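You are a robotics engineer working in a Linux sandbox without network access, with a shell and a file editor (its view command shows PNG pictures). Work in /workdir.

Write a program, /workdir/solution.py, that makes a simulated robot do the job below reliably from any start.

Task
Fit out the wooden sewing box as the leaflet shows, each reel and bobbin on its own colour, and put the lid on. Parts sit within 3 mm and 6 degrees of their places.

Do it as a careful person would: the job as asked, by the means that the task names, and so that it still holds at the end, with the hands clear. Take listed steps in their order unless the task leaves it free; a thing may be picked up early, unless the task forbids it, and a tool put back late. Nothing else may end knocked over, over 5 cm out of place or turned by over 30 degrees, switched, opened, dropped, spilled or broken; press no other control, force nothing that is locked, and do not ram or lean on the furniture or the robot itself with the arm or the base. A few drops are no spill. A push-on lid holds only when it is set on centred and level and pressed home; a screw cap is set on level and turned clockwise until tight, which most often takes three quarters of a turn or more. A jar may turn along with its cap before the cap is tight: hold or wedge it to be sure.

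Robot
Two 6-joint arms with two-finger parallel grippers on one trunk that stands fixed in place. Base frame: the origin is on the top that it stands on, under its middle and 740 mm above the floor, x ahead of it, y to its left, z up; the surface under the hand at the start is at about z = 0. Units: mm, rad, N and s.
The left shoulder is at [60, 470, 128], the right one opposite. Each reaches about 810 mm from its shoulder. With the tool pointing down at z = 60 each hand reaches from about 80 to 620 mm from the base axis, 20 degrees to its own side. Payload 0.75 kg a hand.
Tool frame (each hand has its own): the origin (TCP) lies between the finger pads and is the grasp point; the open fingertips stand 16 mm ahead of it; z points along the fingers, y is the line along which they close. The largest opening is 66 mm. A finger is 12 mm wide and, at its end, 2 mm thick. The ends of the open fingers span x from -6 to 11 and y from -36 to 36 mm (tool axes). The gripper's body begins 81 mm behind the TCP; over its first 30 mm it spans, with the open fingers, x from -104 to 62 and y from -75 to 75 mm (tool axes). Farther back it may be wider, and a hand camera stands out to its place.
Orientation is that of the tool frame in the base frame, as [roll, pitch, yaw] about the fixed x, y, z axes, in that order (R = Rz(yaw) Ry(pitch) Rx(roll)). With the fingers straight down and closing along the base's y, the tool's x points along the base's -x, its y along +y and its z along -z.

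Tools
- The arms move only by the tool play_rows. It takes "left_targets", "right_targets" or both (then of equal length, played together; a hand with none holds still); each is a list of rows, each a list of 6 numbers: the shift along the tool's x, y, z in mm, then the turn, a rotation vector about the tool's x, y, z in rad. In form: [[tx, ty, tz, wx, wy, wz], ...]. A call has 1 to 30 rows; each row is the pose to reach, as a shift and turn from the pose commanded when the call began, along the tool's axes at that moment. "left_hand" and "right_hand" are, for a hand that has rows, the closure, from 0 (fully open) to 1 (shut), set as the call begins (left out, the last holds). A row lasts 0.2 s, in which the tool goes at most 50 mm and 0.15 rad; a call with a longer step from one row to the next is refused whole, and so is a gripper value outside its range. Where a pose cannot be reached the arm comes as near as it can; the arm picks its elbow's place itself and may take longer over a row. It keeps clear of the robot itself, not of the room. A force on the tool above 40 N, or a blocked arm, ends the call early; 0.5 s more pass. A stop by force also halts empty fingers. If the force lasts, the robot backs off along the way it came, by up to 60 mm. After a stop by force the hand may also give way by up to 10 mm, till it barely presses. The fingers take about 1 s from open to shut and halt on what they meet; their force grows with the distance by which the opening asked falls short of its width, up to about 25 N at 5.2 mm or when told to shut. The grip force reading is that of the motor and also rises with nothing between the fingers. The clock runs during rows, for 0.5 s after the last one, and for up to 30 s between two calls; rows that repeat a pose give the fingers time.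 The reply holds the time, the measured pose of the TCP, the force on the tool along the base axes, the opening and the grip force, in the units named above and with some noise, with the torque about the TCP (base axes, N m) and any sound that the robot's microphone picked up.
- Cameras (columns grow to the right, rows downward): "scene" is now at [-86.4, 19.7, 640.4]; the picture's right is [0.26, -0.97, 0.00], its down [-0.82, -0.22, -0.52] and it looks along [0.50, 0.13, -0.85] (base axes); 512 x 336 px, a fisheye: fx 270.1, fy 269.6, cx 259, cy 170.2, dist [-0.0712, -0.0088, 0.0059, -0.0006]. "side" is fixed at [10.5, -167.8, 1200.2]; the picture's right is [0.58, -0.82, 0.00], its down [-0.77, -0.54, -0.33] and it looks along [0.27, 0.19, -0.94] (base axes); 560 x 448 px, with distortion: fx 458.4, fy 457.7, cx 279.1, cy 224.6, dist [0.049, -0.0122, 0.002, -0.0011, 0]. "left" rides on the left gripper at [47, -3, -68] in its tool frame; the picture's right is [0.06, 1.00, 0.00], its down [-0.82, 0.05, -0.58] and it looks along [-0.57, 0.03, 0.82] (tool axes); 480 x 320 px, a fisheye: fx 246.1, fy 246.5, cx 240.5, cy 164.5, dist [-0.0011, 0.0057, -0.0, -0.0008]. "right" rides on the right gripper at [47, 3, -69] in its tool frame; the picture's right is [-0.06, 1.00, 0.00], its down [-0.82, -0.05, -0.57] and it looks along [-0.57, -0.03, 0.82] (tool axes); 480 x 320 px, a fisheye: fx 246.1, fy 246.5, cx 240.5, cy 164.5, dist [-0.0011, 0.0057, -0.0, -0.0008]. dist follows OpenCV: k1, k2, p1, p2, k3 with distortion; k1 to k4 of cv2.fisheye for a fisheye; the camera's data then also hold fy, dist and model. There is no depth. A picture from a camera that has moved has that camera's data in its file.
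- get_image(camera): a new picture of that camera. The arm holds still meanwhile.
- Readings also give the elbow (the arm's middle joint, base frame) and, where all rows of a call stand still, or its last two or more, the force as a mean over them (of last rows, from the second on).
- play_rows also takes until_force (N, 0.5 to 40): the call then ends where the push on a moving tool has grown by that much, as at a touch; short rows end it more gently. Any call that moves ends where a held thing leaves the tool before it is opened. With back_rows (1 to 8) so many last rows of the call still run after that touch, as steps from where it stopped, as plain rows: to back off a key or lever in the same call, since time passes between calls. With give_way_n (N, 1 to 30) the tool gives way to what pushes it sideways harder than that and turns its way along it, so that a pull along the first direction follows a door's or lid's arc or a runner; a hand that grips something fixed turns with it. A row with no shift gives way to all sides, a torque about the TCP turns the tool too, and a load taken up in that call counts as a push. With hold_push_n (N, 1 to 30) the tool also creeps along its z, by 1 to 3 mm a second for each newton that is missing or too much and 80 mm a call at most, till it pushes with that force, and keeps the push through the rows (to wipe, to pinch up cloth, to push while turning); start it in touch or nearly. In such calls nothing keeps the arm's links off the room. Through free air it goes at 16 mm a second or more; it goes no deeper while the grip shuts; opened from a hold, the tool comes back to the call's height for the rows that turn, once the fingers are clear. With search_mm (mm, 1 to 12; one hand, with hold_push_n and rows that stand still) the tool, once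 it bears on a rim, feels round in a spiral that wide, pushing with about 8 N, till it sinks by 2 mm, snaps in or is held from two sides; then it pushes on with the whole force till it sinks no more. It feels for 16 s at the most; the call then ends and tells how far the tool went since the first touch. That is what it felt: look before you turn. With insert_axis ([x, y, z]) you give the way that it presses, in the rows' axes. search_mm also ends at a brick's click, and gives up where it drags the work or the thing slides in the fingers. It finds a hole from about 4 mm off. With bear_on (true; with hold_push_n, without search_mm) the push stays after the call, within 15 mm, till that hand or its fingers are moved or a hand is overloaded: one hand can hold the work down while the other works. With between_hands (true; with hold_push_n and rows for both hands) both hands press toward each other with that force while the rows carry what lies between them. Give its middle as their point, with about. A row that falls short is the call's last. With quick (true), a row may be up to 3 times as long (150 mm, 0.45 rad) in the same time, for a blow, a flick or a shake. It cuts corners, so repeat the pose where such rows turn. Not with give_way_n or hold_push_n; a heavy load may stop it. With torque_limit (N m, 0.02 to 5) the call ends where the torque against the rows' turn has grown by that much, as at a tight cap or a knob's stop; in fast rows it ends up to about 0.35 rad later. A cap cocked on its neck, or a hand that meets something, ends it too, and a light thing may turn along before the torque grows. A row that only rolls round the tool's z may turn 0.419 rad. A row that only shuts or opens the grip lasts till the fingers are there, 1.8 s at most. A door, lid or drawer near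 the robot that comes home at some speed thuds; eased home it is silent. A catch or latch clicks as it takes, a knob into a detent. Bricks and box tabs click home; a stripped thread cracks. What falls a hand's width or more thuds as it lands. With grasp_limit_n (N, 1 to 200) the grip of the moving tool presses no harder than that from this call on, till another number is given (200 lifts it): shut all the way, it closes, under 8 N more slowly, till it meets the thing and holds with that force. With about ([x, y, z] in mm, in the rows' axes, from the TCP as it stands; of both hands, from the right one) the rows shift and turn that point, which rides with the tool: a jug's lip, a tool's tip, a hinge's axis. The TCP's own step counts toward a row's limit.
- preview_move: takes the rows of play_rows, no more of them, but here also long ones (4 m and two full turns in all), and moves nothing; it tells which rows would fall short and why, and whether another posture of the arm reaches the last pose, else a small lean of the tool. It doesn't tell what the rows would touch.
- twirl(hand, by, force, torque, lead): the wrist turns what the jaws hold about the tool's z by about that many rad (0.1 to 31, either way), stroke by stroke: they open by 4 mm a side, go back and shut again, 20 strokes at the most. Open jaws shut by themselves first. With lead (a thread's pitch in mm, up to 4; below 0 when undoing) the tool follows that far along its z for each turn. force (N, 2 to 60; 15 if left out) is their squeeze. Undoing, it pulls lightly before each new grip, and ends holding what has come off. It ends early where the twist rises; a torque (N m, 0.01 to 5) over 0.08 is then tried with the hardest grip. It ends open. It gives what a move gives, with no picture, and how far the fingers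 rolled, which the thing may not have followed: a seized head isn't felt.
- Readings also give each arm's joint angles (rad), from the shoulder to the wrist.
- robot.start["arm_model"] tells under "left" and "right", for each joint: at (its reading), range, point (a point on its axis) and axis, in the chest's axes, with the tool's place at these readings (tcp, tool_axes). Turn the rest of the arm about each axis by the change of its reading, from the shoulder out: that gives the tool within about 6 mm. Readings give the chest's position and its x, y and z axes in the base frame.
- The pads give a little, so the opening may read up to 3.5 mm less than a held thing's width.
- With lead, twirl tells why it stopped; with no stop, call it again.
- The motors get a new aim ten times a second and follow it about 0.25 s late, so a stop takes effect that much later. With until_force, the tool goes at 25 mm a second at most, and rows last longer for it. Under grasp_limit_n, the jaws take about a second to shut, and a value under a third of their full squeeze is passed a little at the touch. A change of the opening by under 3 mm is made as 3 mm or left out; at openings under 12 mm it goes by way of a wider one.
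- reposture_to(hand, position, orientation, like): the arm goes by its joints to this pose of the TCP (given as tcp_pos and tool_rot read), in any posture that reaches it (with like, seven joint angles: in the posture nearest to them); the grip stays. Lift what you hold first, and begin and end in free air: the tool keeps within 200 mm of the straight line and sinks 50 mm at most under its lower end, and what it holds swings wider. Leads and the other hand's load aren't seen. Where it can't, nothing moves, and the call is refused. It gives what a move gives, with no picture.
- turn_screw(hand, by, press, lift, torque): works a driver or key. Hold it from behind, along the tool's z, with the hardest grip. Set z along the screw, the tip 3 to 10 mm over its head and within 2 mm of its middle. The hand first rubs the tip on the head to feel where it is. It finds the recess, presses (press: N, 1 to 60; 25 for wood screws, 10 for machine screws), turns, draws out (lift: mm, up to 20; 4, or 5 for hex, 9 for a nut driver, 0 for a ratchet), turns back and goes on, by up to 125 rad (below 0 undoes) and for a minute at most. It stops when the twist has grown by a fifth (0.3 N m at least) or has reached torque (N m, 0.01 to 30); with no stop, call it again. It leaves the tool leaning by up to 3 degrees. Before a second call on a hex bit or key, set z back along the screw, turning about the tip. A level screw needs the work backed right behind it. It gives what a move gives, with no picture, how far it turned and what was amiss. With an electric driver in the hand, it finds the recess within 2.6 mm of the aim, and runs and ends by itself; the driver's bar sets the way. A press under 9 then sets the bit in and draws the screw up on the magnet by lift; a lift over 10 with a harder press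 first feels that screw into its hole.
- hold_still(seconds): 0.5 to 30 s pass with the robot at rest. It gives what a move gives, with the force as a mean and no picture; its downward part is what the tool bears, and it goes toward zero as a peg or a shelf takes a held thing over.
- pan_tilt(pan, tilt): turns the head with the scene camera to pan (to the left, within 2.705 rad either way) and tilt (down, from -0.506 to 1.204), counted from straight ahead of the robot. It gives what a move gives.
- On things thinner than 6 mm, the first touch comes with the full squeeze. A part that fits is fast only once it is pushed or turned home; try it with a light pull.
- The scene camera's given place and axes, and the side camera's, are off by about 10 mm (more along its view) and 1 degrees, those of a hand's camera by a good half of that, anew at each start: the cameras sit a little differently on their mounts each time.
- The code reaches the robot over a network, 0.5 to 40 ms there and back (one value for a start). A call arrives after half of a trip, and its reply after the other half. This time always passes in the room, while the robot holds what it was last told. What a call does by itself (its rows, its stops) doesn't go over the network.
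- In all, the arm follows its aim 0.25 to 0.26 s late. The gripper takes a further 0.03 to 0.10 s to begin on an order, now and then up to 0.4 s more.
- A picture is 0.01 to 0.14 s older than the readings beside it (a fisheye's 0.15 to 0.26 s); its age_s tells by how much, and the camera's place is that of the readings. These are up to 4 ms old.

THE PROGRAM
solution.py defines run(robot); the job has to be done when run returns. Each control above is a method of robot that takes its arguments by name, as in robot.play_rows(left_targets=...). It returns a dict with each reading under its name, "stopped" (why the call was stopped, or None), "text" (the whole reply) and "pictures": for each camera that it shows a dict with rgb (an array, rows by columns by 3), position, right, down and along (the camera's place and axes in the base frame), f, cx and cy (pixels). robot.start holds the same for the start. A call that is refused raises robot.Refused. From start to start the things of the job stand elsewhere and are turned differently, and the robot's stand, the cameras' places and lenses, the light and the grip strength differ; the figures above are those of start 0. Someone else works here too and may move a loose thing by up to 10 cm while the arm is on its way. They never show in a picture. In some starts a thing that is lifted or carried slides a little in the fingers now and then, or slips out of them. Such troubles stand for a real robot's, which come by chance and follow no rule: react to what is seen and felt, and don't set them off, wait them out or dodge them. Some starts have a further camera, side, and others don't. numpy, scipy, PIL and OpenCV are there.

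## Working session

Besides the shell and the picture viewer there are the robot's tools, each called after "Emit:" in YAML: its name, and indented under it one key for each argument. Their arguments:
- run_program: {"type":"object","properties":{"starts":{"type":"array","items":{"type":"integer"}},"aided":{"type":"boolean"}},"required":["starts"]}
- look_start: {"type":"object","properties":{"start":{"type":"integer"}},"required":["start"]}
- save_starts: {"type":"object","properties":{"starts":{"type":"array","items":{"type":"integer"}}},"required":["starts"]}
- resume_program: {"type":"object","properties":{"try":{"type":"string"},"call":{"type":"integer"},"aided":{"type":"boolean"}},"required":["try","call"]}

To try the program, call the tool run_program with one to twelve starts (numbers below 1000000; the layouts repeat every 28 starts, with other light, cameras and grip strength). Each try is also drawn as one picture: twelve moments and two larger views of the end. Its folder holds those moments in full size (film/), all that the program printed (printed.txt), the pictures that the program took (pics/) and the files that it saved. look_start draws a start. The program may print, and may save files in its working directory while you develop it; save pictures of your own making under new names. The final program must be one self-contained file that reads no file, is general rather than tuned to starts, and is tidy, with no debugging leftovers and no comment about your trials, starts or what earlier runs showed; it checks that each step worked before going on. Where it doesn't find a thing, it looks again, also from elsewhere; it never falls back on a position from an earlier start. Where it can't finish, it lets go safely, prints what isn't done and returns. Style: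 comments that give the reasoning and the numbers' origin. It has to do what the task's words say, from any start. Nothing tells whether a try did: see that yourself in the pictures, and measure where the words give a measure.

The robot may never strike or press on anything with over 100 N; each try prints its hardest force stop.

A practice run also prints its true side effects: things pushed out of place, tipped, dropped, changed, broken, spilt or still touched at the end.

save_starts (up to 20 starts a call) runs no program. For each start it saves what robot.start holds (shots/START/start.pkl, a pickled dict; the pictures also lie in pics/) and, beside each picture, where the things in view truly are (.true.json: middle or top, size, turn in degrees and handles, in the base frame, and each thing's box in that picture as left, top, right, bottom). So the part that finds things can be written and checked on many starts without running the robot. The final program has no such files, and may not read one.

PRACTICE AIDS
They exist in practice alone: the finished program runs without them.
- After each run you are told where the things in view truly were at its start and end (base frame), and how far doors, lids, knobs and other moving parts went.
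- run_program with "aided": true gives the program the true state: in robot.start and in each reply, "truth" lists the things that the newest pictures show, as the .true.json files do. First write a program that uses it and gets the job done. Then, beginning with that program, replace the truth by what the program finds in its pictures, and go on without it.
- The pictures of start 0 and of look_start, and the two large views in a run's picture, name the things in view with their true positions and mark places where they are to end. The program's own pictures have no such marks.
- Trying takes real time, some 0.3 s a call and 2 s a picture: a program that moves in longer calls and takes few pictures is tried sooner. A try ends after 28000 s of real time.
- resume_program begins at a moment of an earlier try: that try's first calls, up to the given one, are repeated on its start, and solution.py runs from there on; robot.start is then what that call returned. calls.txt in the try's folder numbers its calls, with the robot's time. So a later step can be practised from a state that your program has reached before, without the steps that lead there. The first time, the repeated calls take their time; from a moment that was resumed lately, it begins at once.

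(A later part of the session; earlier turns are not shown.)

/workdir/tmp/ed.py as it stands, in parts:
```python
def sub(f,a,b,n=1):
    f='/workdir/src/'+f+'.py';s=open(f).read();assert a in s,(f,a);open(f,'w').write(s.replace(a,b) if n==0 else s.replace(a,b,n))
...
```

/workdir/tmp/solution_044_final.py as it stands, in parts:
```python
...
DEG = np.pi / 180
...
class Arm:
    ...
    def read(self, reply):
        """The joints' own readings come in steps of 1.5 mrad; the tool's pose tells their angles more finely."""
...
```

```bash
cd /workdir && cp tmp/solution_044_final.py solution.py; grep -n "ROLLED\|==\|TROUBLE\|FATAL\|PREVIEW\|grasp\|refused" runs/048_start202/notes.txt | cut -c1-230; grep -A12 "ROLLED tape" runs/048_start202/notes.txt | cut -c1-200
```

```text
97: 29 == long divider right seat 4.66 [ 312.  -297.8    8. ] 0.00
101: 31 grasp [-0.4 -0.2 -0. ] 2.90
122: 45 == short divider right seat 6.27 [ 304.7 -234.2    8. ] 0.00
125: 47 grasp [ 0.1  0.2 -0.4] 2.90
156: 69 == short divider right seat 1.87 [ 308.4 -266.     8. ] 0.00
159: 71 grasp [-0.3 -0.2 -1.3] 2.90
186: 87 ROLLED yellow reel 6.35 10.00
187: 87 == yellow reel left table 6.35 [404.6 308.8  -0. ] 0.02
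191: 89 grasp [ 0.3  1.5 -0.1] 27.40
197: 92 == yellow reel left seat 0.35 [399.5 319.9   0. ] 0.00
201: 94 grasp [ 0.8 -0.2 -0.1] 26.80
222:101 == green reel left table 7.06 [232.3 175.3   2.6] 0.31
225:103 grasp [ 0.6  0.4 -0.6] 26.80
230:106 == green reel right seat 0.46 [400.6 -41.    0.4] 0.01
233:108 grasp [-0.3 -0.2 -0.6] 26.80
246:112 ROLLED blue reel 9.20 10.00
247:112 == blue reel left table 9.20 [479.2 300.4   0.1] 0.00
251:114 grasp [ 0.   0.6 -0.9] 26.80
256:117 == blue reel left seat 3.19 [439.2 339.5   0.2] 0.01
260:119 grasp [-0.9 -0.7 -1.7] 26.80
277:124 == red reel left seat 4.35 [144.  315.6   0.1] 0.01
280:126 grasp [-0.9 -0.1  0.3] 27.20
293:130 == yellow bobbin left seat 5.15 [263.  280.5  14.8] 0.04
296:132 grasp [ 0.3  0.3 -0.5] 19.40
309:136 == green bobbin left seat 7.62 [270.1 346.2   8. ] 0.03
313:138 grasp [0.1 0.1 0.1] 19.40
328:143 == blue bobbin left seat 4.01 [268.8 400.2  14.8] 0.01
333:145 grasp [-0.4 -0.4 -1.8] 19.60
346:149 == red bobbin left seat 3.47 [256.7 222.3  14.3] 0.02
349:151 grasp [-0.1 -0.3 -0.5] 19.60
364:156 ROLLED tape measure 31.87 25.89
365:156 == tape measure left table 31.87 [185.5 528.1   0.4] 0.01
369:158 grasp [-0.2  0.4 -1.1] 48.80
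375:161 == tape measure left seat 15.32 [439.3 400.8   0.2] 0.00
379:163 grasp [ 0.6  0.4 -1. ] 47.00
392:168 ROLLED needle case 7.64 12.78
393:168 == needle case left table 7.64 [190.6 424.1   8. ] 0.03
396:170 grasp [ 0.  -0.1 -0.6] 16.60
405:176 == needle case left table 14.71 [426.7 374.6   8.6] 1.59
410:178 grasp [-0.   0.3 -0.6] 16.60
421:184 == needle case left seat 1.32 [400.1 237.1  -0.1] 0.01
425:186 grasp [ 0.6  0.5 -1.2] 16.60
439:193 ROLLED thimble 13.85 10.00
440:193 == thimble left table 13.85 [517.2 407.1   0.2] 0.02
443:195 grasp [ 0.1  0.3 -2.2] 17.30
449:201 == thimble left seat 2.47 [442.  401.5   0. ] 0.01
453:203 grasp [ 0.8  1.2 -0.3] 17.30
468:208 == pincushion left seat 10.79 [337.9 532.8   1.4] 0.05
470:209 ROLLED pincushion 12.85 12.78
471:209 == pincushion left table 12.85 [337.1 536.3   1.6] 0.02
474:211 grasp [ 0.4  0.3 -0.8] 47.30
479:214 == pincushion left seat 6.02 [441.7 400.2   0.3] 0.01
482:216 grasp [ 0.4  0.  -0.2] 46.30
525:223 == lid right seat 0.23 [ 327.3 -493.9    0. ] 0.00
529:225 grasp [-0.5 -0.6 -0.6] 27.00
156 ROLLED tape measure 31.87 25.89
156 == tape measure left table 31.87 [185.5 528.1   0.4] 0.01
157 check pincushion 0.82 0.90
157 refit tape measure 191 1.00 [2.2 1.5 2. ]
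158 refit tape measure 193 0.90 [ 0.3 -0.1 -1.1]
158 grasp [-0.2  0.4 -1.1] 48.80
159 load 158 0.97 0.97 [-0.2  0.9  0.4  0.3 -0.   0. ] w 48.80
159 spin 5.34 [5.3]
160 load 157 1.00 1.00 [ 0.1  0.  -0.  -0.  -0.  -0. ] w 48.80
161 check tape measure 0.90 0.70
161 check thimble 0.41 0.77
161 == tape measure left seat 15.32 [439.3 400.8   0.2] 0.00
162 check thimble 0.65 0.79
```

```bash
cd /workdir && ls && ls src && md5sum solution.py final.py tmp/solution_044_final.py && wc -l src/*.py solution.py && diff -r tmp/src_044 src
```

```text
__pycache__
build
common.py
dev.py
devhead.py
devtail.py
exp1.py
exp2.py
exp3.py
exp4.py
exp40.py
exp5.py
exp6.py
exp7.py
exp8.py
exp_d1.py
exp_d2.py
exp_e1.py
exp_inject.py
exp_map.py
exp_prev.py
exp_roll.py
exp_x.py
explib.py
explib2.py
final.py
head.txt
mkfinal
pics
py
runs
shots
solution.py
src
start0
tmp
a_geom.py
b_shape.py
c_fit.py
d_chain.py
e_things.py
f_arm.py
g_box.py
g_match.py
h_room.py
i_plan.py
j_worker.py
k_find.py
l_job.py
bd00ec55f0d3e1ecdf134d04f2609b68  solution.py
bd00ec55f0d3e1ecdf134d04f2609b68  final.py
bd00ec55f0d3e1ecdf134d04f2609b68  tmp/solution_044_final.py
   146 src/a_geom.py
   171 src/b_shape.py
   149 src/c_fit.py
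    60 src/d_chain.py
   201 src/e_things.py
   282 src/f_arm.py
    44 src/g_box.py
   195 src/g_match.py
   110 src/h_room.py
   240 src/i_plan.py
   253 src/j_worker.py
   486 src/k_find.py
   498 src/l_job.py
  2803 solution.py
  5638 total
diff -r tmp/src_044/h_room.py src/h_room.py
77,78c77,79
<         # By how many mm the fingers open wider than a part, and a plan may cut into the hand's spare room.
<         self.gap, self.daring = 15, 0
---
>         # By how many mm the fingers open wider than a part, and a plan may cut into the hand's spare room;
>         # and whether the part is in a corner, where grasps are sought more finely.
>         self.gap, self.daring, self.cornered = 15, 0, False
diff -r tmp/src_044/i_plan.py src/i_plan.py
24,26c24,26
< def way_in(T):
<     """The step that takes a tool at T 1 mm higher without moving it across its pads."""
<     way = UP - T[:3, 1] * T[2, 1]
---
> def way_in(T, thing_T):
>     """The step that takes a tool at T 1 mm higher; at a thing that leans, without moving it across its pads."""
>     way = UP - T[:3, 1] * T[2, 1] * (lean(thing_T) > 0.05)
30c30
< def grasps(part, holds=None, tilts=TILTS, shallow=False):
---
> def grasps(part, holds=None, tilts=TILTS, shallow=False, fine=False):
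34c34,36
<     A shallow grasp, 4 mm nearer to the tips, keeps them off the table under a lying part."""
---
>     A shallow grasp, 4 mm nearer to the tips, keeps them off the table under a lying part.
>     A fine search also rolls the hand sideways by 10 degrees, which takes its body 17 mm off a wall;
>     it then goes a little lower, so that the higher finger still meets the part."""
36c38
<         spins = [np.arange(24) * np.pi / 12]
---
>         spins = [np.arange(0, 360, 5 if fine else 15) * DEG]
41,43c43,45
<         for tilt in tilts:
<             R = pointing(0, tilt)
<             G = pose((x, 0, z) - R @ (PAD + 4 * UP * shallow), R)
---
>         for tilt, roll in itertools.product(tilts, (0, -10 * DEG, 10 * DEG) if fine else (0,)):
>             R = rot((roll, 0, 0)) @ pointing(0, tilt)
>             G = pose((x, 0, z - abs(roll) * part.width / 4) - R @ (PAD + 4 * UP * shallow), R)
96a99,103
>     # The robot's previews refuse a pose whose fingers it reads within some 138 mm of the shoulder's axis.
>     for i in np.flatnonzero(np.isfinite(cost) & (norm(T[:, :2, 3] - SHOULDER[side][:2], axis=1) < 185)):
>         fingers = apply(chain(side, q[i])[0], [(0, k * opening / 2, -20) for k in (-1, 1)]) - SHOULDER[side]
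>         cost[i] += min(max(145 - norm(fingers[:, :2], axis=1).min(), 0) ** 2 / 10, 30)
>     # Poses within 20 mm and 16 degrees of a refused one are left out; in a corner, within 4 degrees.
98,99c105,106
<         off = T - refused
<         alike = (norm(off[:, :3, 3], axis=1) < 20) & (norm(off[:, :3, :3], axis=(1, 2)) < 0.4)
---
>         off, turn = T - refused, 0.1 if room.cornered else 0.4
>         alike = (norm(off[:, :3, 3], axis=1) < 20) & (norm(off[:, :3, :3], axis=(1, 2)) < turn)
168c175,176
<     firsts = plans(room, thing, start, goals, "table")
---
>     among = grasps(thing.shape, fine=True) if room.cornered and lean(start) < 1 else None
>     firsts = plans(room, thing, start, goals, "table", among=among)
diff -r tmp/src_044/l_job.py src/l_job.py
14c14
<         over = shifted(target, way_in(target) * (above(target, start) - target)[2, 3])
---
>         over = shifted(target, way_in(target, start) * (above(target, start) - target)[2, 3])
45a46
>         way = way_in(target, thing.T)
47c48
<             arm.come_down(shifted(target, 6 * way_in(target)), way_in(target))
---
>             arm.come_down(shifted(target, 6 * way), way)
75c76,77
<         for room.gap, room.daring in ((15, 0), (7, 0), (7, 3)):
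---
>         rounds = (15, 0, False), (7, 0, False), (13, 0, True), (7, 3, False), (9, 3, True)
>         for room.gap, room.daring, room.cornered in rounds:
80c82
<                 # The robot also refuses a pose for which the other arm is in the way.
---
>                 # What the robot refuses also depends on the other arm and on the fingers' opening.
82a85
>                 arm.grip(opening_to_take(room, plan.span))
```

```bash
cd /workdir && cat src/i_plan.py && sed -n 1,140p src/l_job.py
```

```text
# ----------------------------------------------------------------------------------------------
# Choosing a grasp
# ----------------------------------------------------------------------------------------------
# The point between the pads that takes a part: the blades' middle, 7.5 mm from their tips.
PAD = np.array([3.0, 0.0, 9.0])
# A carried part's underside passes 12 mm over the box's rim.
CARRY_LEVEL = RIM + 12
TILTS = np.array([0, 8, -8, 16, -16, 24, -24, 32, -32, 40, -40, 46, -46, 52]) * DEG


def opening_to_take(room, span):
    return min(span + room.gap, FULL_OPENING)


def opening_to_leave(span):
    return span + 4


def above(T, thing_T):
    """The tool's pose T, raised till the part that it holds at thing_T can be carried."""
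    return T + np.outer([0, 0, 1, 0], [0, 0, 0, 1]) * max(CARRY_LEVEL - thing_T[2, 3], 25)


def way_in(T, thing_T):
    """The step that takes a tool at T 1 mm higher; at a thing that leans, without moving it across its pads."""
    way = UP - T[:3, 1] * T[2, 1] * (lean(thing_T) > 0.05)
    return way / max(way[2], 0.5)


def grasps(part, holds=None, tilts=TILTS, shallow=False, fine=False):
    """Poses of the tool on a part [grasp, alike, 4, 4] and their costs.

    Poses that are alike differ by a turn of the part that makes no difference to it.
    A shallow grasp, 4 mm nearer to the tips, keeps them off the table under a lying part.
    A fine search also rolls the hand sideways by 10 degrees, which takes its body 17 mm off a wall;
    it then goes a little lower, so that the higher finger still meets the part."""
    if part.round:
        spins = [np.arange(0, 360, 5 if fine else 15) * DEG]
    else:
        spins = [(a, a + np.pi) for a in (np.arange(12) * np.pi / 12 if part is LID else (0,))]
    poses, costs = [], []
    for rank, (x, z) in enumerate(holds or part.holds):
        for tilt, roll in itertools.product(tilts, (0, -10 * DEG, 10 * DEG) if fine else (0,)):
            R = rot((roll, 0, 0)) @ pointing(0, tilt)
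            G = pose((x, 0, z - abs(roll) * part.width / 4) - R @ (PAD + 4 * UP * shallow), R)
            poses += [[flat_pose(0, 0, 0, a) @ G for a in alike] for alike in spins]
            # The camera measures a held part best from a little to the side.
            costs += [12 * (tilt - 3 * DEG) ** 2 * (2 if tilt < 0 else 1) + (abs(x) / 15 if x else rank)] * len(spins)
    return np.array(poses), np.array(costs)


def span_of(part, G):
    """How much of a part lies between the pads of a tool at G, in the part's axes."""
    return part.height if abs(G[2, 1]) > 0.7 else part.width


def end_grasps(part):
    """As grasps, with the pads on a lying part's two ends."""
    turns = [rot((k * np.pi / 2, 0, 0)) for k in (-1, 1)]
    ends = [pose(UP * part.height / 2 - R @ (PAD + 4 * UP * (part.width < 25)), R) for R in turns]
    return np.array([[flat_pose(0, 0, 0, a) @ G for a in np.arange(36) * np.pi / 18] for G in ends]), np.zeros(2)


def edge_grasps(part):
    """As grasps, with the fingertips on a lying divider's two long edges, 1 mm short of its far face."""
    turns = [rot((-np.pi / 2, 0, 0)) @ rot((0, 0, a)) for a in (0, np.pi)]
    places = np.linspace(-1, 1, 9) * (part.half_length - 12)
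    poses = [pose((x, 1, part.height / 2) - R @ (PAD[0], 0, 16.5), R) for x in places for R in turns]
    return np.array([[G, flat_pose(0, 0, 0, np.pi) @ G] for G in poses]), np.repeat(np.abs(places) / 15, 2)


def squared(part, T):
    """A round part's pose, spun so that its y axis is level: pads that close along y are level then."""
    if not part.round or lean(T) < 0.05:
        return T
    y = unit(np.cross(UP, T[:3, 2]))
    return pose(T[:3, 3], np.stack([np.cross(y, T[:3, 2]), y, T[:3, 2]], 1))


def pose_costs(room, side, tools, thing, thing_T, opening, more=(), lenient=False, stretch=0):
    """What speaks against each of many tool poses at a part; infinite where the arm can't work so.

    stretch weighs against a straight elbow, with which the tool jumps about by 2.5 mm from aim to aim.
    A plan that is under way is judged leniently, so that each new measurement doesn't upset it."""
    T = tools.reshape(-1, 4, 4)
    lifted = above(T, thing_T)
    q, q_lifted = room.rig.joints(side, T), room.rig.joints(side, lifted)
    spare = np.minimum(slack(side, q), slack(side, q_lifted))
    cost, ok = np.full(len(T), np.inf), np.flatnonzero(spare > (0 if lenient else 0.02))
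    if len(ok):
        d = room.hand_distances(side, T[ok], q[ok], hand_balls(opening), [thing], more)
        # As a folded arm lifts, its elbow swings back toward the wall; that gets 5 mm more.
        links = link_balls(side, lifted[ok], q_lifted[ok])
        d = np.hstack([d] + [clearances(wall.shape, wall.T, *links) - 5 for wall in room.walls.values()])
        cost[ok] = (np.maximum(7 - d, 0) ** 2).sum(1) / 5 + np.maximum(20 - d, 0).sum(1) / 100
        cost[ok] += 150 * np.maximum(0.2 - spare[ok], 0) ** 2 + 0.05 * q[ok, 5] ** 2
        cost[ok] += stretch * np.maximum(1.25 - q[ok, 2], 0) ** 2 + 20 * np.minimum(q[ok, 1] + 0.35, 0) ** 2
        cost[ok[d.min(1) < (-1.5 if lenient else 0.5) - room.daring]] = np.inf
    # The robot's previews refuse a pose whose fingers it reads within some 138 mm of the shoulder's axis.
    for i in np.flatnonzero(np.isfinite(cost) & (norm(T[:, :2, 3] - SHOULDER[side][:2], axis=1) < 185)):
        fingers = apply(chain(side, q[i])[0], [(0, k * opening / 2, -20) for k in (-1, 1)]) - SHOULDER[side]
        cost[i] += min(max(145 - norm(fingers[:, :2], axis=1).min(), 0) ** 2 / 10, 30)
    # Poses within 20 mm and 16 degrees of a refused one are left out; in a corner, within 4 degrees.
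    for refused_side, refused in room.refused:
        off, turn = T - refused, 0.1 if room.cornered else 0.4
        alike = (norm(off[:, :3, 3], axis=1) < 20) & (norm(off[:, :3, :3], axis=(1, 2)) < turn)
        cost[alike & (side == refused_side)] += 30 if lenient else np.inf
    return cost.reshape(tools.shape[:-2])


def leave_costs(room, side, tools, thing, goal, onto, span, lenient=False):
    """What speaks against each of many tool poses for leaving a thing at goal."""
    part, opening = thing.shape, opening_to_leave(span)
    if onto != "seat":
        return pose_costs(room, side, tools, thing, goal, opening, lenient=lenient)
    stretch = 12 if part.round else 25 if part is LID else 50
    return pose_costs(room, side, tools, thing, goal, opening, lenient=lenient, stretch=stretch) \
        + 40 * lean(goal) + 2 * (goal[2, 3] - thing.seat[2, 3] - part.leaves[0][2, 3])


class Plan:
    """Take a thing with the tool at take (in the thing's axes), and bring it to goal with the tool at leave.

    There it is fitted in its "seat", set on the "table", or passed to the other "hand"."""

    def __init__(self, cost, side, span, take, leave, goal, onto):
        self.cost, self.side, self.span = cost, side, span
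        self.take, self.leave, self.goal, self.onto = take, leave, goal, onto


def plans(room, thing, start, goals, onto, sides=("left", "right"), more=(), among=None):
    """The ways to bring a thing from start to one of the goals in one grasp, the best first."""
    part, found, lying = thing.shape, [], lean(start) > 1
    G, base = among or grasps(part, shallow=lying and part.width < 25)
    flip, span = pose((0, 0, part.height), rot((np.pi, 0, 0))), span_of(part, G[0, 0])
    for side in sides:
        for turn in (np.eye(4), flip) if part.flips and lying else (np.eye(4),):
            take = pose_costs(room, side, start @ turn @ G, thing, start, opening_to_take(room, span), more)
            ok = np.flatnonzero(np.isfinite(take.min(1)))
            for goal in goals if len(ok) else ():
                leave = leave_costs(room, side, goal @ G[ok], thing, goal, onto, span)
                for i, row in zip(ok, leave + base[ok, None] / (1 if onto == "seat" else 4)):
                    k = take[i].argmin()
                    found += [Plan(take[i, k] + row[j], side, span, turn @ G[i, k], G[i, j], goal, onto)
                              for j in np.argsort(row)[:2] if np.isfinite(row[j])]
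    return sorted(found, key=lambda p: p.cost)


def seat_goals(room, thing):
    return [room.rig.box() @ thing.seat @ leave for leave in thing.shape.leaves]


def cheapest(options):
    return options[0].cost if options else np.inf


def free_spots(room, thing, sides, count):
    """Places on the table with room for the hand round them, which these arms reach at their ease."""
    spots = np.array([(x, y, 30.0) for x in range(140, 480, 20) for y in range(-320, 500, 20)])
    room_left = room.distances(spots[:, None], np.array([40.0]), [thing])[:, 1:].min(1)
    cost = np.where(room_left > thing.shape.width / 2 - 10, (30 - room_left) / 10, np.inf)
    for side in sides:
        cost += np.maximum(np.abs(norm((spots - SHOULDER[side])[:, :2], axis=1) - 390) - 70, 0) / 25
    chosen = []
    while len(chosen) < count and np.isfinite(cost.min()):
        chosen.append(spots[cost.argmin(), :2])
        cost[norm(spots[:, :2] - chosen[-1], axis=1) < 55] = np.inf
    return chosen


def by_table(room, thing, start, side, count=6):
    """The best first move for standing a round part on the table, from where this arm can seat it."""
    best, seat = None, seat_goals(room, thing)
    goals = [flat_pose(*p) for p in free_spots(room, thing, {side, "left" if start[1, 3] > 0 else "right"}, count)]
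    among = grasps(thing.shape, fine=True) if room.cornered and lean(start) < 1 else None
    firsts = plans(room, thing, start, goals, "table", among=among)
    for goal in goals:
        first = next((p for p in firsts if p.goal is goal), None)
        if first and (best is None or first.cost < best.cost):
            first.cost += cheapest(plans(room, thing, goal, seat, "seat", [side])) + 6
            best = first if best is None or first.cost < best.cost else best
    return [best] if best and np.isfinite(best.cost) else []


def by_turning(room, thing, start):
    """The best move for laying a lying part down where, and pointing so that, it can be stood up."""
    part, side = thing.shape, "left" if start[1, 3] > -30 else "right"
    steep, goals = grasps(part, tilts=TILTS[-5:], shallow=part.width < 25), []
    for p in free_spots(room, thing, [side], 5):
        for yaw in np.arange(8) * np.pi / 4:
            goal = flat_pose(*p, part.width / 2, yaw) @ pose((-part.height / 2, 0, 0), rot((0, np.pi / 2, 0)))
            goals.append((cheapest(plans(room, thing, goal, [flat_pose(*p)], "table", [side], among=steep)), goal))
    holds = [(0, part.height * k) for k in (0.5, 0.3, 0.7)[:3 if part.height > 30 else 1]]
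    across = grasps(part, holds, np.add.outer((-90, 90), np.arange(-48, 49, 4)).ravel() * DEG, part.width < 25)
    found = []
    for later, goal in sorted(goals, key=lambda g: g[0])[:6]:
        for among in (across, end_grasps(part)) if np.isfinite(later) else ():
            for plan in plans(room, thing, start, [goal], "table", among=among)[:1]:
                plan.cost += later
                found.append(plan)
    return sorted(found, key=lambda p: p.cost)


def by_hand(room, thing, start, side):
    """The best first move for passing a divider in the air to the arm on this side."""
    part, giver, best = thing.shape, "left" if side == "right" else "right", None
    goals = [flat_pose(x, 0, CARRY_LEVEL + 20, np.pi / 2) for x in (260, 330, 400)]
    ends = grasps(part, [(k * (part.half_length - 22), part.holds[0][1]) for k in (-1, 1)])
    firsts = plans(room, thing, start, goals, "hand", [giver], among=ends) if lean(start) < 1 else []
    if not firsts:
        # One hand has its edges and the other is to have its faces: it is passed lying over halfway.
        goals = [pose((x, 0, CARRY_LEVEL + 30), rot((k * 40 * DEG, 0, 0))) for x in (300, 380) for k in (-1, 1)]
        firsts = plans(room, thing, start, goals, "hand", [giver], among=edge_grasps(part))
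    # The giver has to lean well away toward its own side, to leave room for the taker.
    away = np.sign(SHOULDER[giver][1])
    for first in sorted(firsts, key=lambda p: p.cost - 0.2 * away * apply(p.goal @ p.leave, (0, 0, -100))[1])[:14]:
        T = first.goal @ first.leave
        figure = arm_figure(giver, T, room.rig.joints(giver, T), opening_to_leave(first.span))
        first.cost += cheapest(plans(room, thing, first.goal, seat_goals(room, thing), "seat", [side], [figure]))
        best = first if best is None or first.cost < best.cost else best
    return [best] if best and np.isfinite(best.cost) else []


def next_move(room, thing):
    """The best next move that brings a thing toward its seat, or None."""
    part, start, seats = thing.shape, squared(thing.shape, thing.T), seat_goals(room, thing)
    options = plans(room, thing, start, seats, "seat")[:1] if lean(start) < (0.1 if part.round else 1) else []
    G, base = grasps(part)
    ease = {side: min((leave_costs(room, side, seat @ G, thing, seat, "seat", part.width).min(1) + base).min()
                      for seat in seats) for side in SHOULDER}
    for side in sorted(ease, key=ease.get):
        # A second grasp is a risk of its own: it pays only if it eases the seating by much.
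        if ease[side] + 10 < cheapest(options) and part is not LID:
            options += by_table(room, thing, start, side) if part.round else by_hand(room, thing, start, side)
            options.sort(key=lambda p: p.cost)
    if not options and part.round:
        options = by_turning(room, thing, start) if lean(start) > 1 else plans(room, thing, start, seats, "seat")
    return options[0] if options else None


# ----------------------------------------------------------------------------------------------
# The job
# ----------------------------------------------------------------------------------------------
def rise_of(part, T):
    """The height of a part's underside at T; of a divider or the lid, that of its highest corner."""
    return T[2, 3] + (0 if part.round else np.abs(T[2, :2]) @ part.solids[0][3:5])


class Job(Finder):
    def approach(self, arm, thing, plan):
        """Bring the open hand over a thing and look again. Returns whether the plan still suits."""
        part, start = thing.shape, squared(thing.shape, thing.T)
        target, opening = start @ plan.take, opening_to_take(self.room, plan.span)
        over = shifted(target, way_in(target, start) * (above(target, start) - target)[2, 3])
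        try:
            self.rise(arm)
            self.travel(arm, over, **arm.opened(opening))
            if not arm.reaches(target):
                raise Trouble("the hand would come too near to the robot")
        except Trouble:
            note("refused", sys.exc_info()[1])
            self.room.refused.append((arm.side, target))
            return False
        view = self.look(arm)
        arm.plan, thing.T = plan, start
        if arm.mate.held:
            return bool(self.refit(thing, [view], 7))
        self.notice(view, [thing] if part.round else ())
        # The rack's turn may have been settled only now, which swaps a divider's ends.
        if norm(gap(thing.T, start)[3:]) > 0.3:
            return False
        if not self.refit(thing, [view], 7):
            thing.lose()
            self.notice(view)
            return False
        before, now = (pose_costs(self.room, arm.side, T @ plan.take, thing, T, opening, lenient=True)
                       for T in (start, thing.T))
        suits = np.isfinite(now) and now < before + 6
        if not suits and norm(gap(thing.T, start)[:3]) < 3:
            self.room.refused.append((arm.side, target))
        return suits

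    def grasp(self, arm, thing):
        """Go down round the thing, shut the fingers, and check that they hold it."""
        plan, target = arm.plan, thing.T @ arm.plan.take
        way = way_in(target, thing.T)
        try:
            arm.come_down(shifted(target, 6 * way), way)
        except Trouble:
            self.room.refused.append((arm.side, target))
            raise
        if self.refit(thing, [self.look(arm)], 2) is False:
            if not arm.mate.held:
                thing.lose()
            raise Trouble("the " + thing.name + " has been moved")
        # For the 4 mm edges of a lying divider, the fingertips have to bear on what it lies on.
        target = raised(thing.T @ plan.take, -3 if thing.shape.flat and plan.span > 10 else 0)
        arm.creep(np.eye(4), target, 1.2)
        arm.grip(0)
        note("grasp", gap(arm.tool, target)[:3], arm.width)
        if not arm.holds():
            self.let_go(arm, opening_to_take(self.room, plan.span))
            thing.score = 0.0
            if not (thing.shape.round or arm.mate.held):
                thing.lose()
            raise Trouble("the fingers missed the " + thing.name)
        # The pads centre the thing. From here on its axes are those in which it will be left.
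        hold = inv(arm.tool) @ thing.T
        hold[1, 3] -= (hold @ plan.take)[1, 3]
        arm.held, thing.handled, thing.taken_at = thing, True, thing.T
        arm.hold = arm.first_hold = hold @ plan.take @ inv(plan.leave)

    def choose(self, thing):
        """The best next move for a thing, of those whose poses the robot allows; a tight one if there is no other."""
        room = self.room
        rounds = (15, 0, False), (7, 0, False), (13, 0, True), (7, 3, False), (9, 3, True)
        for room.gap, room.daring, room.cornered in rounds:
            for _ in range(25):
                plan = next_move(room, thing)
                if plan is None:
                    break
                # What the robot refuses also depends on the other arm and on the fingers' opening.
                arm = self.arms[plan.side]
                self.park(arm.mate)
                arm.grip(opening_to_take(room, plan.span))
                poses = squared(thing.shape, thing.T) @ plan.take, plan.goal @ plan.leave
                refused = [(plan.side, T) for T in poses if not arm.reaches(T, False)]
                if not refused:
                    return plan
                note("preview refused", plan.cost)
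                room.refused += refused
        room.refused.clear()
        thing.score = 0.0
        raise Trouble("no hand can get at the " + thing.name)

    def fell_in(self, thing):
        """Whether a thing that slipped from the fingers has dropped into its seat."""
        middle = apply(self.rig.box() @ thing.seat, UP * thing.shape.height / 2)
        if thing.T is not None and norm(thing.middle - middle) < 4:
            thing.seated = True
            self.inspect(thing, [])
        return thing.seated

    def take(self, thing):
        """Find a thing and pick it up. Returns the arm that holds it, or None if that needs another go."""
        part = thing.shape
        for _ in range(3):
            if thing.T is None:
                self.seek(thing)
                if self.fell_in(thing):
                    return None
            if thing.T is not None and part.round and (part.shiny or lean(thing.T) > 0.06 or thing.score < part.clear):
                self.study(thing)
            if thing.T is not None:
                break
        else:
            raise Trouble("the " + thing.name + " is not to be found")
        plan = self.choose(thing)
        note("==", thing.name, plan.side, plan.onto, plan.cost, thing.T[:3, 3], lean(thing.T))
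        arm = self.arms[plan.side]
        if not self.approach(arm, thing, plan):
            return None
        self.grasp(arm, thing)
        self.lift(arm)
        return arm

    def lift(self, arm):
        """Lift what the hand has just taken. If the rack comes along with a divider, put it back and try again.

        Leant outward by over the slot's play of 2.5 degrees, a divider jams; leant inward, it sheds the rack."""
        rack, start, foot = self.room.rack, arm.tool, arm.held.T[:3, 3]
        racked = arm.held in dict(self.groups(rack)[0]) if rack.T is not None else False
        for inward in (2 * DEG, 4 * DEG, 6 * DEG):
            if racked:
                turn = rack.T[:3, 0] * inward * round(apply(inv(rack.T), foot)[1] / 32)
                arm.line(pose(foot, rot(turn)) @ pose(-foot) @ start, 8)
            self.rise(arm, 3)
            view = self.measure_load(arm, fresh=True)[0]
            if not racked or inward > 5 * DEG or self.stands(rack, view):
                return
```

```bash
cd /workdir && grep -n "Part(" src/e_things.py | head -20; sed -n 1,80p src/e_things.py; cat tmp/v6.py | head -60
```

```text
75:class Part(Shape):
99:    s = Part(28, 44, colour, [(0, 35), (0, 27)], gate=33.5, free=29, drop=3)
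108:    s = Part(20.4, 12, colour, [(0, 10)], gate=13.8, free=9.5, drop=3)
115:    s = Part(48.5, 21, (215, 125, 136), [(0, 18.5)], gate=8.1, free=14, drop=5.5)
121:    s = Part(17.5, 50.5, (95, 68, 45), [(0, 40), (0, 31)], gate=20, free=15, drop=3)
129:    s = Part(18, 22, (195, 185, 168), [(0, 14)], gate=17, free=12, drop=2)
136:    s = Part(48.6, 34.5, (145, 47, 44), [(0, 19.5), (0, 24)], gate=8.1, free=14, drop=5)
145:    s = Part(4, 44, colour, holds, gate=51.8, free=50.3, drop=0, half_length=half_length)
156:    s = Part(28, 36, colour, [(0, 26)], gate=5.6, free=4.1, drop=0, half_length=134)
# ----------------------------------------------------------------------------------------------
# The kit. Sizes in mm, as measured in hand-camera pictures; z = 0 is each thing's underside.
# ----------------------------------------------------------------------------------------------
COLOURS = {"yellow": (200, 160, 45), "green": (72, 114, 65), "blue": (66, 80, 122), "red": (160, 55, 47)}
# Places in the box, as the leaflet shows them: x along it, y toward the side with the reels.
FLOOR, BLOCK_TOP, POST_TOP, LINER_TOP, RIM = 10.3, 38.0, 29.7, 62.1, 67.7
REEL_PEGS = {"yellow": (-68, 44), "green": (68, 44), "blue": (108, 44), "red": (-108, 44)}
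BOBBIN_PINS = {"yellow": (19, 63), "green": (-19, 25), "blue": (19, 25), "red": (-19, 63)}
TAPE_RING, CUSHION_RING, NEEDLE_SOCKET, THIMBLE_POST = (88, -44), (-88, -44), (20, -44), (-20, -44)


def box_shape():
    s, slot = Shape(), 2.15
    s.block((-135, 135), (-91, 91), (2.7, FLOOR), FELT, edges=False).solid((-135, 135), (-91, 91), (0, FLOOR))
    for k in (-1, 1):
        s.block((-140, 140), sorted((k * 90.7, k * 96)), (2.7, RIM), WOOD, 0.5)
        s.block(sorted((k * 134.7, k * 140)), (-90.7, 90.7), (2.7, RIM), WOOD, 0.5)
        for x in ((-134.7, -44 - slot), (-44 + slot, 44 - slot), (44 + slot, 134.7)):
            s.block(x, sorted((k * 86, k * 90.7)), (FLOOR, LINER_TOP), WOOD, 0.5)
        for y in ((-86, -slot), (slot, 86)):
            s.block(sorted((k * 130, k * 134.7)), y, (FLOOR, LINER_TOP), WOOD, 0.5)
        # The slots for the dividers lie in shadow.
        for x in (-44, 44):
            s.block((x - slot, x + slot), sorted((k * 86.1, k * 90.7)), (FLOOR, 59), DIM, 0.5, False)
        s.block(sorted((k * 130.1, k * 134.7)), (-slot, slot), (FLOOR, 59), DIM, 0.5, False)
        for x, y, top in ((130, 86, LINER_TOP), (135, 91, RIM)):
            s.solid((-140, 140), (k * y, k * 96), (0, top)).solid((k * x, k * 140), (-96, 96), (0, top))
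    s.block((-38, 38), (6, 82), (FLOOR, BLOCK_TOP), WOOD, 0.45).solid((-38, 38), (6, 82), (0, BLOCK_TOP))
    for colour, (x, y) in REEL_PEGS.items():
        s.turned(x, y, [(17.1, FLOOR + 0.2), (5.3, FLOOR + 0.2)], COLOURS[colour])
        s.turned(x, y, [(2.8, FLOOR), (2.8, 42.3), (1.6, 43.8), (0, 43.8)], WOOD).post(x, y, (0, 44), 3)
    for colour, (x, y) in BOBBIN_PINS.items():
        s.turned(x, y, [(13.7, BLOCK_TOP + 0.2), (4.3, BLOCK_TOP + 0.2)], COLOURS[colour])
        s.turned(x, y, [(2.3, BLOCK_TOP), (2.3, 50.8), (1.3, 51.8), (0, 51.8)], BRASS).post(x, y, (0, 52), 3)
    for place, inner, outer, top in ((TAPE_RING, 25.35, 29.1, 18.4), (CUSHION_RING, 25.35, 29.1, 18.4),
                                     (NEEDLE_SOCKET, 10.25, 13.45, 30.3)):
        s.turned(*place, [(outer, FLOOR), (outer, top), (inner, top), (inner, FLOOR)], WOOD, 0.45)
        s.post(*place, (0, top), outer)
    s.turned(*THIMBLE_POST, [(11.9, FLOOR), (11.9, POST_TOP), (5, POST_TOP), (5, 46.8), (0, 46.8)], WOOD, 0.5)
    return s.post(*THIMBLE_POST, (0, POST_TOP), 12).post(*THIMBLE_POST, (0, 47), 5)


def rack_shape():
    s, colour = Shape(), (185, 150, 100)
    s.block((-75, 75), (-48, 48), (0, 8), colour, 0.55).solid((-75, 75), (-48, 48), (0, 8))
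    for x in (-55, 55):
        for y in ((-48, -34.4), (-29.6, -2.4), (2.4, 29.6), (34.4, 48)):
            s.block((x - 8, x + 8), y, (8, 26), colour, 0.55)
        s.solid((x - 8, x + 8), (-48, 48), (0, 26))
    return s


def board_shape():
    """The board that the bobbins come on, with its row of pins, row of pegs, post and ring."""
    s, colour = Shape(), (215, 182, 126)
    s.block((-104, 104), (-123, 123), (0, 8), colour, 0.55).solid((-104, 104), (-123, 123), (0, 8))
    rows = [(x, y, 2, top) for x, top in ((8, 24), (71, 22)) for y in (-90, -30, 30, 90)]
    for x, y, r, top in [*rows, (-61, 27, 3.5, 22)]:
        s.turned(x, y, [(r, 8), (r, top), (0, top)], WOOD, 0.45).post(x, y, (0, top), r + 0.5)
    return s.turned(-62, -22, [(12.7, 8), (12.7, 24), (10.2, 24), (10.2, 8)], WOOD, 0.4).post(-62, -22, (0, 24), 13)


def leaflet_shape():
    """The card, drawn lying flat, with its pictures; LEAFLET_LEAN stands it up, facing along -x."""
    s, dark, pale = Shape(), (115, 85, 50), (165, 135, 105)
    s.block((-208, 208), (4, 305), (-2, 0), PAPER).solid((-208, 208), (0, 305), (-40, 0))
    for u, v, colour in (((-168, -96), (197, 247), dark), ((-33, 37), (197, 247), pale), ((99, 169), (197, 247), pale),
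                         ((-168, -96), (109, 159), pale), ((-64, 69), (102, 163), pale), ((99, 169), (109, 159), pale),
                         ((-168, -98), (21, 72), pale), ((-42, 48), (25, 87), dark), ((86, 186), (16, 84), dark),
                         ((-196, 107), (279, 297), (140, 128, 112))):
        s.block(u, v, (0, 0.01), colour)
    return s


class Part(Shape):
    """A shape that gets picked up and fitted.

    width: between the pads. holds: places (x, z) on it for the pads, the best first.
    Heights above its seat: at gate it can catch on the box, under free it is past that, at drop it is let go.
    clear: a score above which a picture surely shows it."""
# Monte Carlo of choose() against a model of the robot's refusals: old or new sources
import sys,glob,os
which=sys.argv[1]
src=open('dev.py').read().replace('/workdir/src/',f'/workdir/{which}/');exec(src)
exec(open('tmp/lv.py').read().replace('from dev import *',''))
exec(open('tmp/v2.py').read().replace("exec(open('tmp/lv.py').read())",''))
def margin(room,side,T,w):
    Tr=chain(side,room.rig.joints(side,T))[0]
    return min(norm((apply(Tr,(-2.6,k*(w/2+1),-20))-SHOULDER[side])[:2]) for k in(-1,1))-138
class A:
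    def __init__(s,side,room): s.side,s.room,s.width,s.mate,s.n=side,room,66,None,0
    def grip(s,w): s.width=w
    def reaches(s,T,straight=True): s.n+=1;return margin(s.room,s.side,T,s.width)>0
c=next(c for c in cases if c['run']==sys.argv[2] and c['name']==sys.argv[3])
rng=np.random.default_rng(int(sys.argv[5]))
for i in range(int(sys.argv[4])):
    room,th=mkroom(c,rigs[rng.integers(len(rigs))],rng.normal(size=6)*(3,2,.3,0,0,.1 if 'tape' in c['name'] else .03))
    job=Job.__new__(Job);job.room=room;job.rig=room.rig;job.arms={s:A(s,room) for s in SHOULDER};job.park=lambda a:None
    t0=time.time()
    try:
        p=job.choose(th);T=squared(th.shape,th.T)@p.take;w=opening_to_take(room,p.span)
        d=room.hand_distances(p.side,T[None],room.rig.joints(p.side,T)[None],hand_balls(w),[th]).min()
        print(i,'gap',room.gap,'daring',room.daring,room.cornered,p.onto,'%.1f'%p.cost,'lean %.1f'%lean(p.goal),'margin %.1f clear %.1f tilt %.0f'%(margin(room,p.side,T,w),d,lean(T@pose(R=rot((np.pi,0,0))))/DEG),'previews',job.arms['left'].n,'%.0fs'%(time.time()-t0),flush=True)
    except Trouble: print(i,'NONE',th.middle,'previews',job.arms['left'].n,'%.0fs'%(time.time()-t0),flush=True)
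```

```bash
cd /workdir && cat > tmp/x.py <<'EOF'
exec(open('tmp/ed.py').read())
sub('i_plan','''    it then goes a little lower, so that the higher finger still meets the part."""''','''    it then goes a little lower, so that the higher finger still meets the part. Not so for a
    slender part, which such a grip would cock by more than it can lean without toppling."""''')
sub('i_plan','''    poses, costs = [], []
    for rank, (x, z) in enumerate(holds or part.holds):
        for tilt, roll in itertools.product(tilts, (0, -10 * DEG, 10 * DEG) if fine else (0,)):''','''    rolls = (0, -10 * DEG, 10 * DEG) if fine and part.height < 2 * part.width else (0,)
    poses, costs = [], []
    for rank, (x, z) in enumerate(holds or part.holds):
        for tilt, roll in itertools.product(tilts, rolls):''')
EOF
./py tmp/x.py && sed -n 30,52p src/i_plan.py && ./mkfinal && python tmp/lint.py; cp final.py solution.py; md5sum solution.py; wc -l solution.py; diff tmp/solution_044_final.py solution.py | head -120
```

```text
def grasps(part, holds=None, tilts=TILTS, shallow=False, fine=False):
    """Poses of the tool on a part [grasp, alike, 4, 4] and their costs.

    Poses that are alike differ by a turn of the part that makes no difference to it.
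    A shallow grasp, 4 mm nearer to the tips, keeps them off the table under a lying part.
    A fine search also rolls the hand sideways by 10 degrees, which takes its body 17 mm off a wall;
    it then goes a little lower, so that the higher finger still meets the part. Not so for a
    slender part, which such a grip would cock by more than it can lean without toppling."""
    if part.round:
        spins = [np.arange(0, 360, 5 if fine else 15) * DEG]
    else:
        spins = [(a, a + np.pi) for a in (np.arange(12) * np.pi / 12 if part is LID else (0,))]
    rolls = (0, -10 * DEG, 10 * DEG) if fine and part.height < 2 * part.width else (0,)
    poses, costs = [], []
    for rank, (x, z) in enumerate(holds or part.holds):
        for tilt, roll in itertools.product(tilts, rolls):
            R = rot((roll, 0, 0)) @ pointing(0, tilt)
            G = pose((x, 0, z - abs(roll) * part.width / 4) - R @ (PAD + 4 * UP * shallow), R)
            poses += [[flat_pose(0, 0, 0, a) @ G for a in alike] for alike in spins]
            # The camera measures a held part best from a little to the side.
            costs += [12 * (tilt - 3 * DEG) ** 2 * (2 if tilt < 0 else 1) + (abs(x) / 15 if x else rank)] * len(spins)
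    return np.array(poses), np.array(costs)

2817 final.py
0
unused def run

354c786136fde711b79882786fcaf4c2  solution.py
2817 solution.py
1339,1340c1339,1341
<         # By how many mm the fingers open wider than a part, and a plan may cut into the hand's spare room.
<         self.gap, self.daring = 15, 0
---
>         # By how many mm the fingers open wider than a part, and a plan may cut into the hand's spare room;
>         # and whether the part is in a corner, where grasps are sought more finely.
>         self.gap, self.daring, self.cornered = 15, 0, False
1395,1397c1396,1398
< def way_in(T):
<     """The step that takes a tool at T 1 mm higher without moving it across its pads."""
<     way = UP - T[:3, 1] * T[2, 1]
---
> def way_in(T, thing_T):
>     """The step that takes a tool at T 1 mm higher; at a thing that leans, without moving it across its pads."""
>     way = UP - T[:3, 1] * T[2, 1] * (lean(thing_T) > 0.05)
1401c1402
< def grasps(part, holds=None, tilts=TILTS, shallow=False):
---
> def grasps(part, holds=None, tilts=TILTS, shallow=False, fine=False):
1405c1406,1409
<     A shallow grasp, 4 mm nearer to the tips, keeps them off the table under a lying part."""
---
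>     A shallow grasp, 4 mm nearer to the tips, keeps them off the table under a lying part.
>     A fine search also rolls the hand sideways by 10 degrees, which takes its body 17 mm off a wall;
>     it then goes a little lower, so that the higher finger still meets the part. Not so for a
>     slender part, which such a grip would cock by more than it can lean without toppling."""
1407c1411
<         spins = [np.arange(24) * np.pi / 12]
---
>         spins = [np.arange(0, 360, 5 if fine else 15) * DEG]
1409a1414
>     rolls = (0, -10 * DEG, 10 * DEG) if fine and part.height < 2 * part.width else (0,)
1412,1414c1417,1419
<         for tilt in tilts:
<             R = pointing(0, tilt)
<             G = pose((x, 0, z) - R @ (PAD + 4 * UP * shallow), R)
---
>         for tilt, roll in itertools.product(tilts, rolls):
>             R = rot((roll, 0, 0)) @ pointing(0, tilt)
>             G = pose((x, 0, z - abs(roll) * part.width / 4) - R @ (PAD + 4 * UP * shallow), R)
1467a1473,1477
>     # The robot's previews refuse a pose whose fingers it reads within some 138 mm of the shoulder's axis.
>     for i in np.flatnonzero(np.isfinite(cost) & (norm(T[:, :2, 3] - SHOULDER[side][:2], axis=1) < 185)):
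>         fingers = apply(chain(side, q[i])[0], [(0, k * opening / 2, -20) for k in (-1, 1)]) - SHOULDER[side]
>         cost[i] += min(max(145 - norm(fingers[:, :2], axis=1).min(), 0) ** 2 / 10, 30)
>     # Poses within 20 mm and 16 degrees of a refused one are left out; in a corner, within 4 degrees.
1469,1470c1479,1480
<         off = T - refused
<         alike = (norm(off[:, :3, 3], axis=1) < 20) & (norm(off[:, :3, :3], axis=(1, 2)) < 0.4)
---
>         off, turn = T - refused, 0.1 if room.cornered else 0.4
>         alike = (norm(off[:, :3, 3], axis=1) < 20) & (norm(off[:, :3, :3], axis=(1, 2)) < turn)
1539c1549,1550
<     firsts = plans(room, thing, start, goals, "table")
---
>     among = grasps(thing.shape, fine=True) if room.cornered and lean(start) < 1 else None
>     firsts = plans(room, thing, start, goals, "table", among=among)
2339c2350
<         over = shifted(target, way_in(target) * (above(target, start) - target)[2, 3])
---
>         over = shifted(target, way_in(target, start) * (above(target, start) - target)[2, 3])
2369a2381
>         way = way_in(target, thing.T)
2371c2383
<             arm.come_down(shifted(target, 6 * way_in(target)), way_in(target))
---
>             arm.come_down(shifted(target, 6 * way), way)
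2398c2410,2411
<         for room.gap, room.daring in ((15, 0), (7, 0), (7, 3)):
---
>         rounds = (15, 0, False), (7, 0, False), (13, 0, True), (7, 3, False), (9, 3, True)
>         for room.gap, room.daring, room.cornered in rounds:
2403c2416
<                 # The robot also refuses a pose for which the other arm is in the way.
---
>                 # What the robot refuses also depends on the other arm and on the fingers' opening.
2405a2419
>                 arm.grip(opening_to_take(room, plan.span))
python3.13: No module named pyflakes
```

Emit:
run_program:
  starts: [230]

```text
start 230: the program ran to its end; ended at 1288 s after 1235 calls; force stops 0; side effects: none; picture: runs/049_start230/film.png
truly, at the start (base frame, mm): wooden sewing box middle [262.0, -10.0, 34.0], turned -91.0 degrees; long divider middle [320.0, -301.0, 30.0], turned 6.0 degrees; short divider middle [316.0, -269.0, 30.0], turned 6.0 degrees; short divider middle [313.0, -237.0, 30.0], turned 6.0 degrees; red cotton reel middle [163.0, 310.0, 30.0], turned -154.0 degrees; red plastic bobbin middle [268.0, 217.0, 21.0], turned -93.0 degrees; blue cotton reel middle [488.0, 296.0, 22.0], turned -144.0 degrees; blue plastic bobbin middle [278.0, 397.0, 21.0], turned -93.0 degrees; green cotton reel middle [240.0, 167.0, 25.0], turned -173.0 degrees; green plastic bobbin middle [275.0, 337.0, 21.0], turned -93.0 degrees; yellow cotton reel middle [415.0, 309.0, 22.0], turned -149.0 degrees; yellow plastic bobbin middle [272.0, 277.0, 21.0], turned -93.0 degrees; pincushion middle [348.0, 531.0, 18.0], turned -160.0 degrees; round tape measure middle [198.0, 526.0, 11.0], turned -127.0 degrees; silver thimble middle [528.0, 402.0, 11.0], turned 45.0 degrees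; needle case middle [201.0, 421.0, 33.0], turned 122.0 degrees
truly, at the end (base frame, mm): wooden sewing box middle [263.0, -11.0, 34.0], turned -91.0 degrees; long divider middle [262.0, -10.0, 32.0], turned 89.0 degrees; short divider middle [261.0, -55.0, 32.0], turned 179.0 degrees; short divider middle [263.0, 33.0, 32.0], turned -1.0 degrees; red cotton reel middle [309.0, 97.0, 32.0], turned 145.0 degrees; red plastic bobbin middle [326.0, 7.0, 44.0], turned -64.0 degrees; blue cotton reel middle [304.0, -120.0, 32.0], turned 157.0 degrees; blue plastic bobbin middle [288.0, -30.0, 44.0], turned -32.0 degrees; green cotton reel middle [305.0, -79.0, 32.0], turned -93.0 degrees; green plastic bobbin middle [288.0, 8.0, 44.0], turned -152.0 degrees; yellow cotton reel middle [308.0, 57.0, 32.0], turned 148.0 degrees; yellow plastic bobbin middle [325.0, -31.0, 44.0], turned 145.0 degrees; pincushion middle [221.0, 77.0, 28.0], turned -145.0 degrees; round tape measure middle [217.0, -98.0, 21.0], turned 125.0 degrees; silver thimble middle [219.0, 11.0, 41.0], turned -106.0 degrees; needle case middle [219.0, -30.0, 35.0], turned 151.0 degrees
The box is fitted out and its lid is on.
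```

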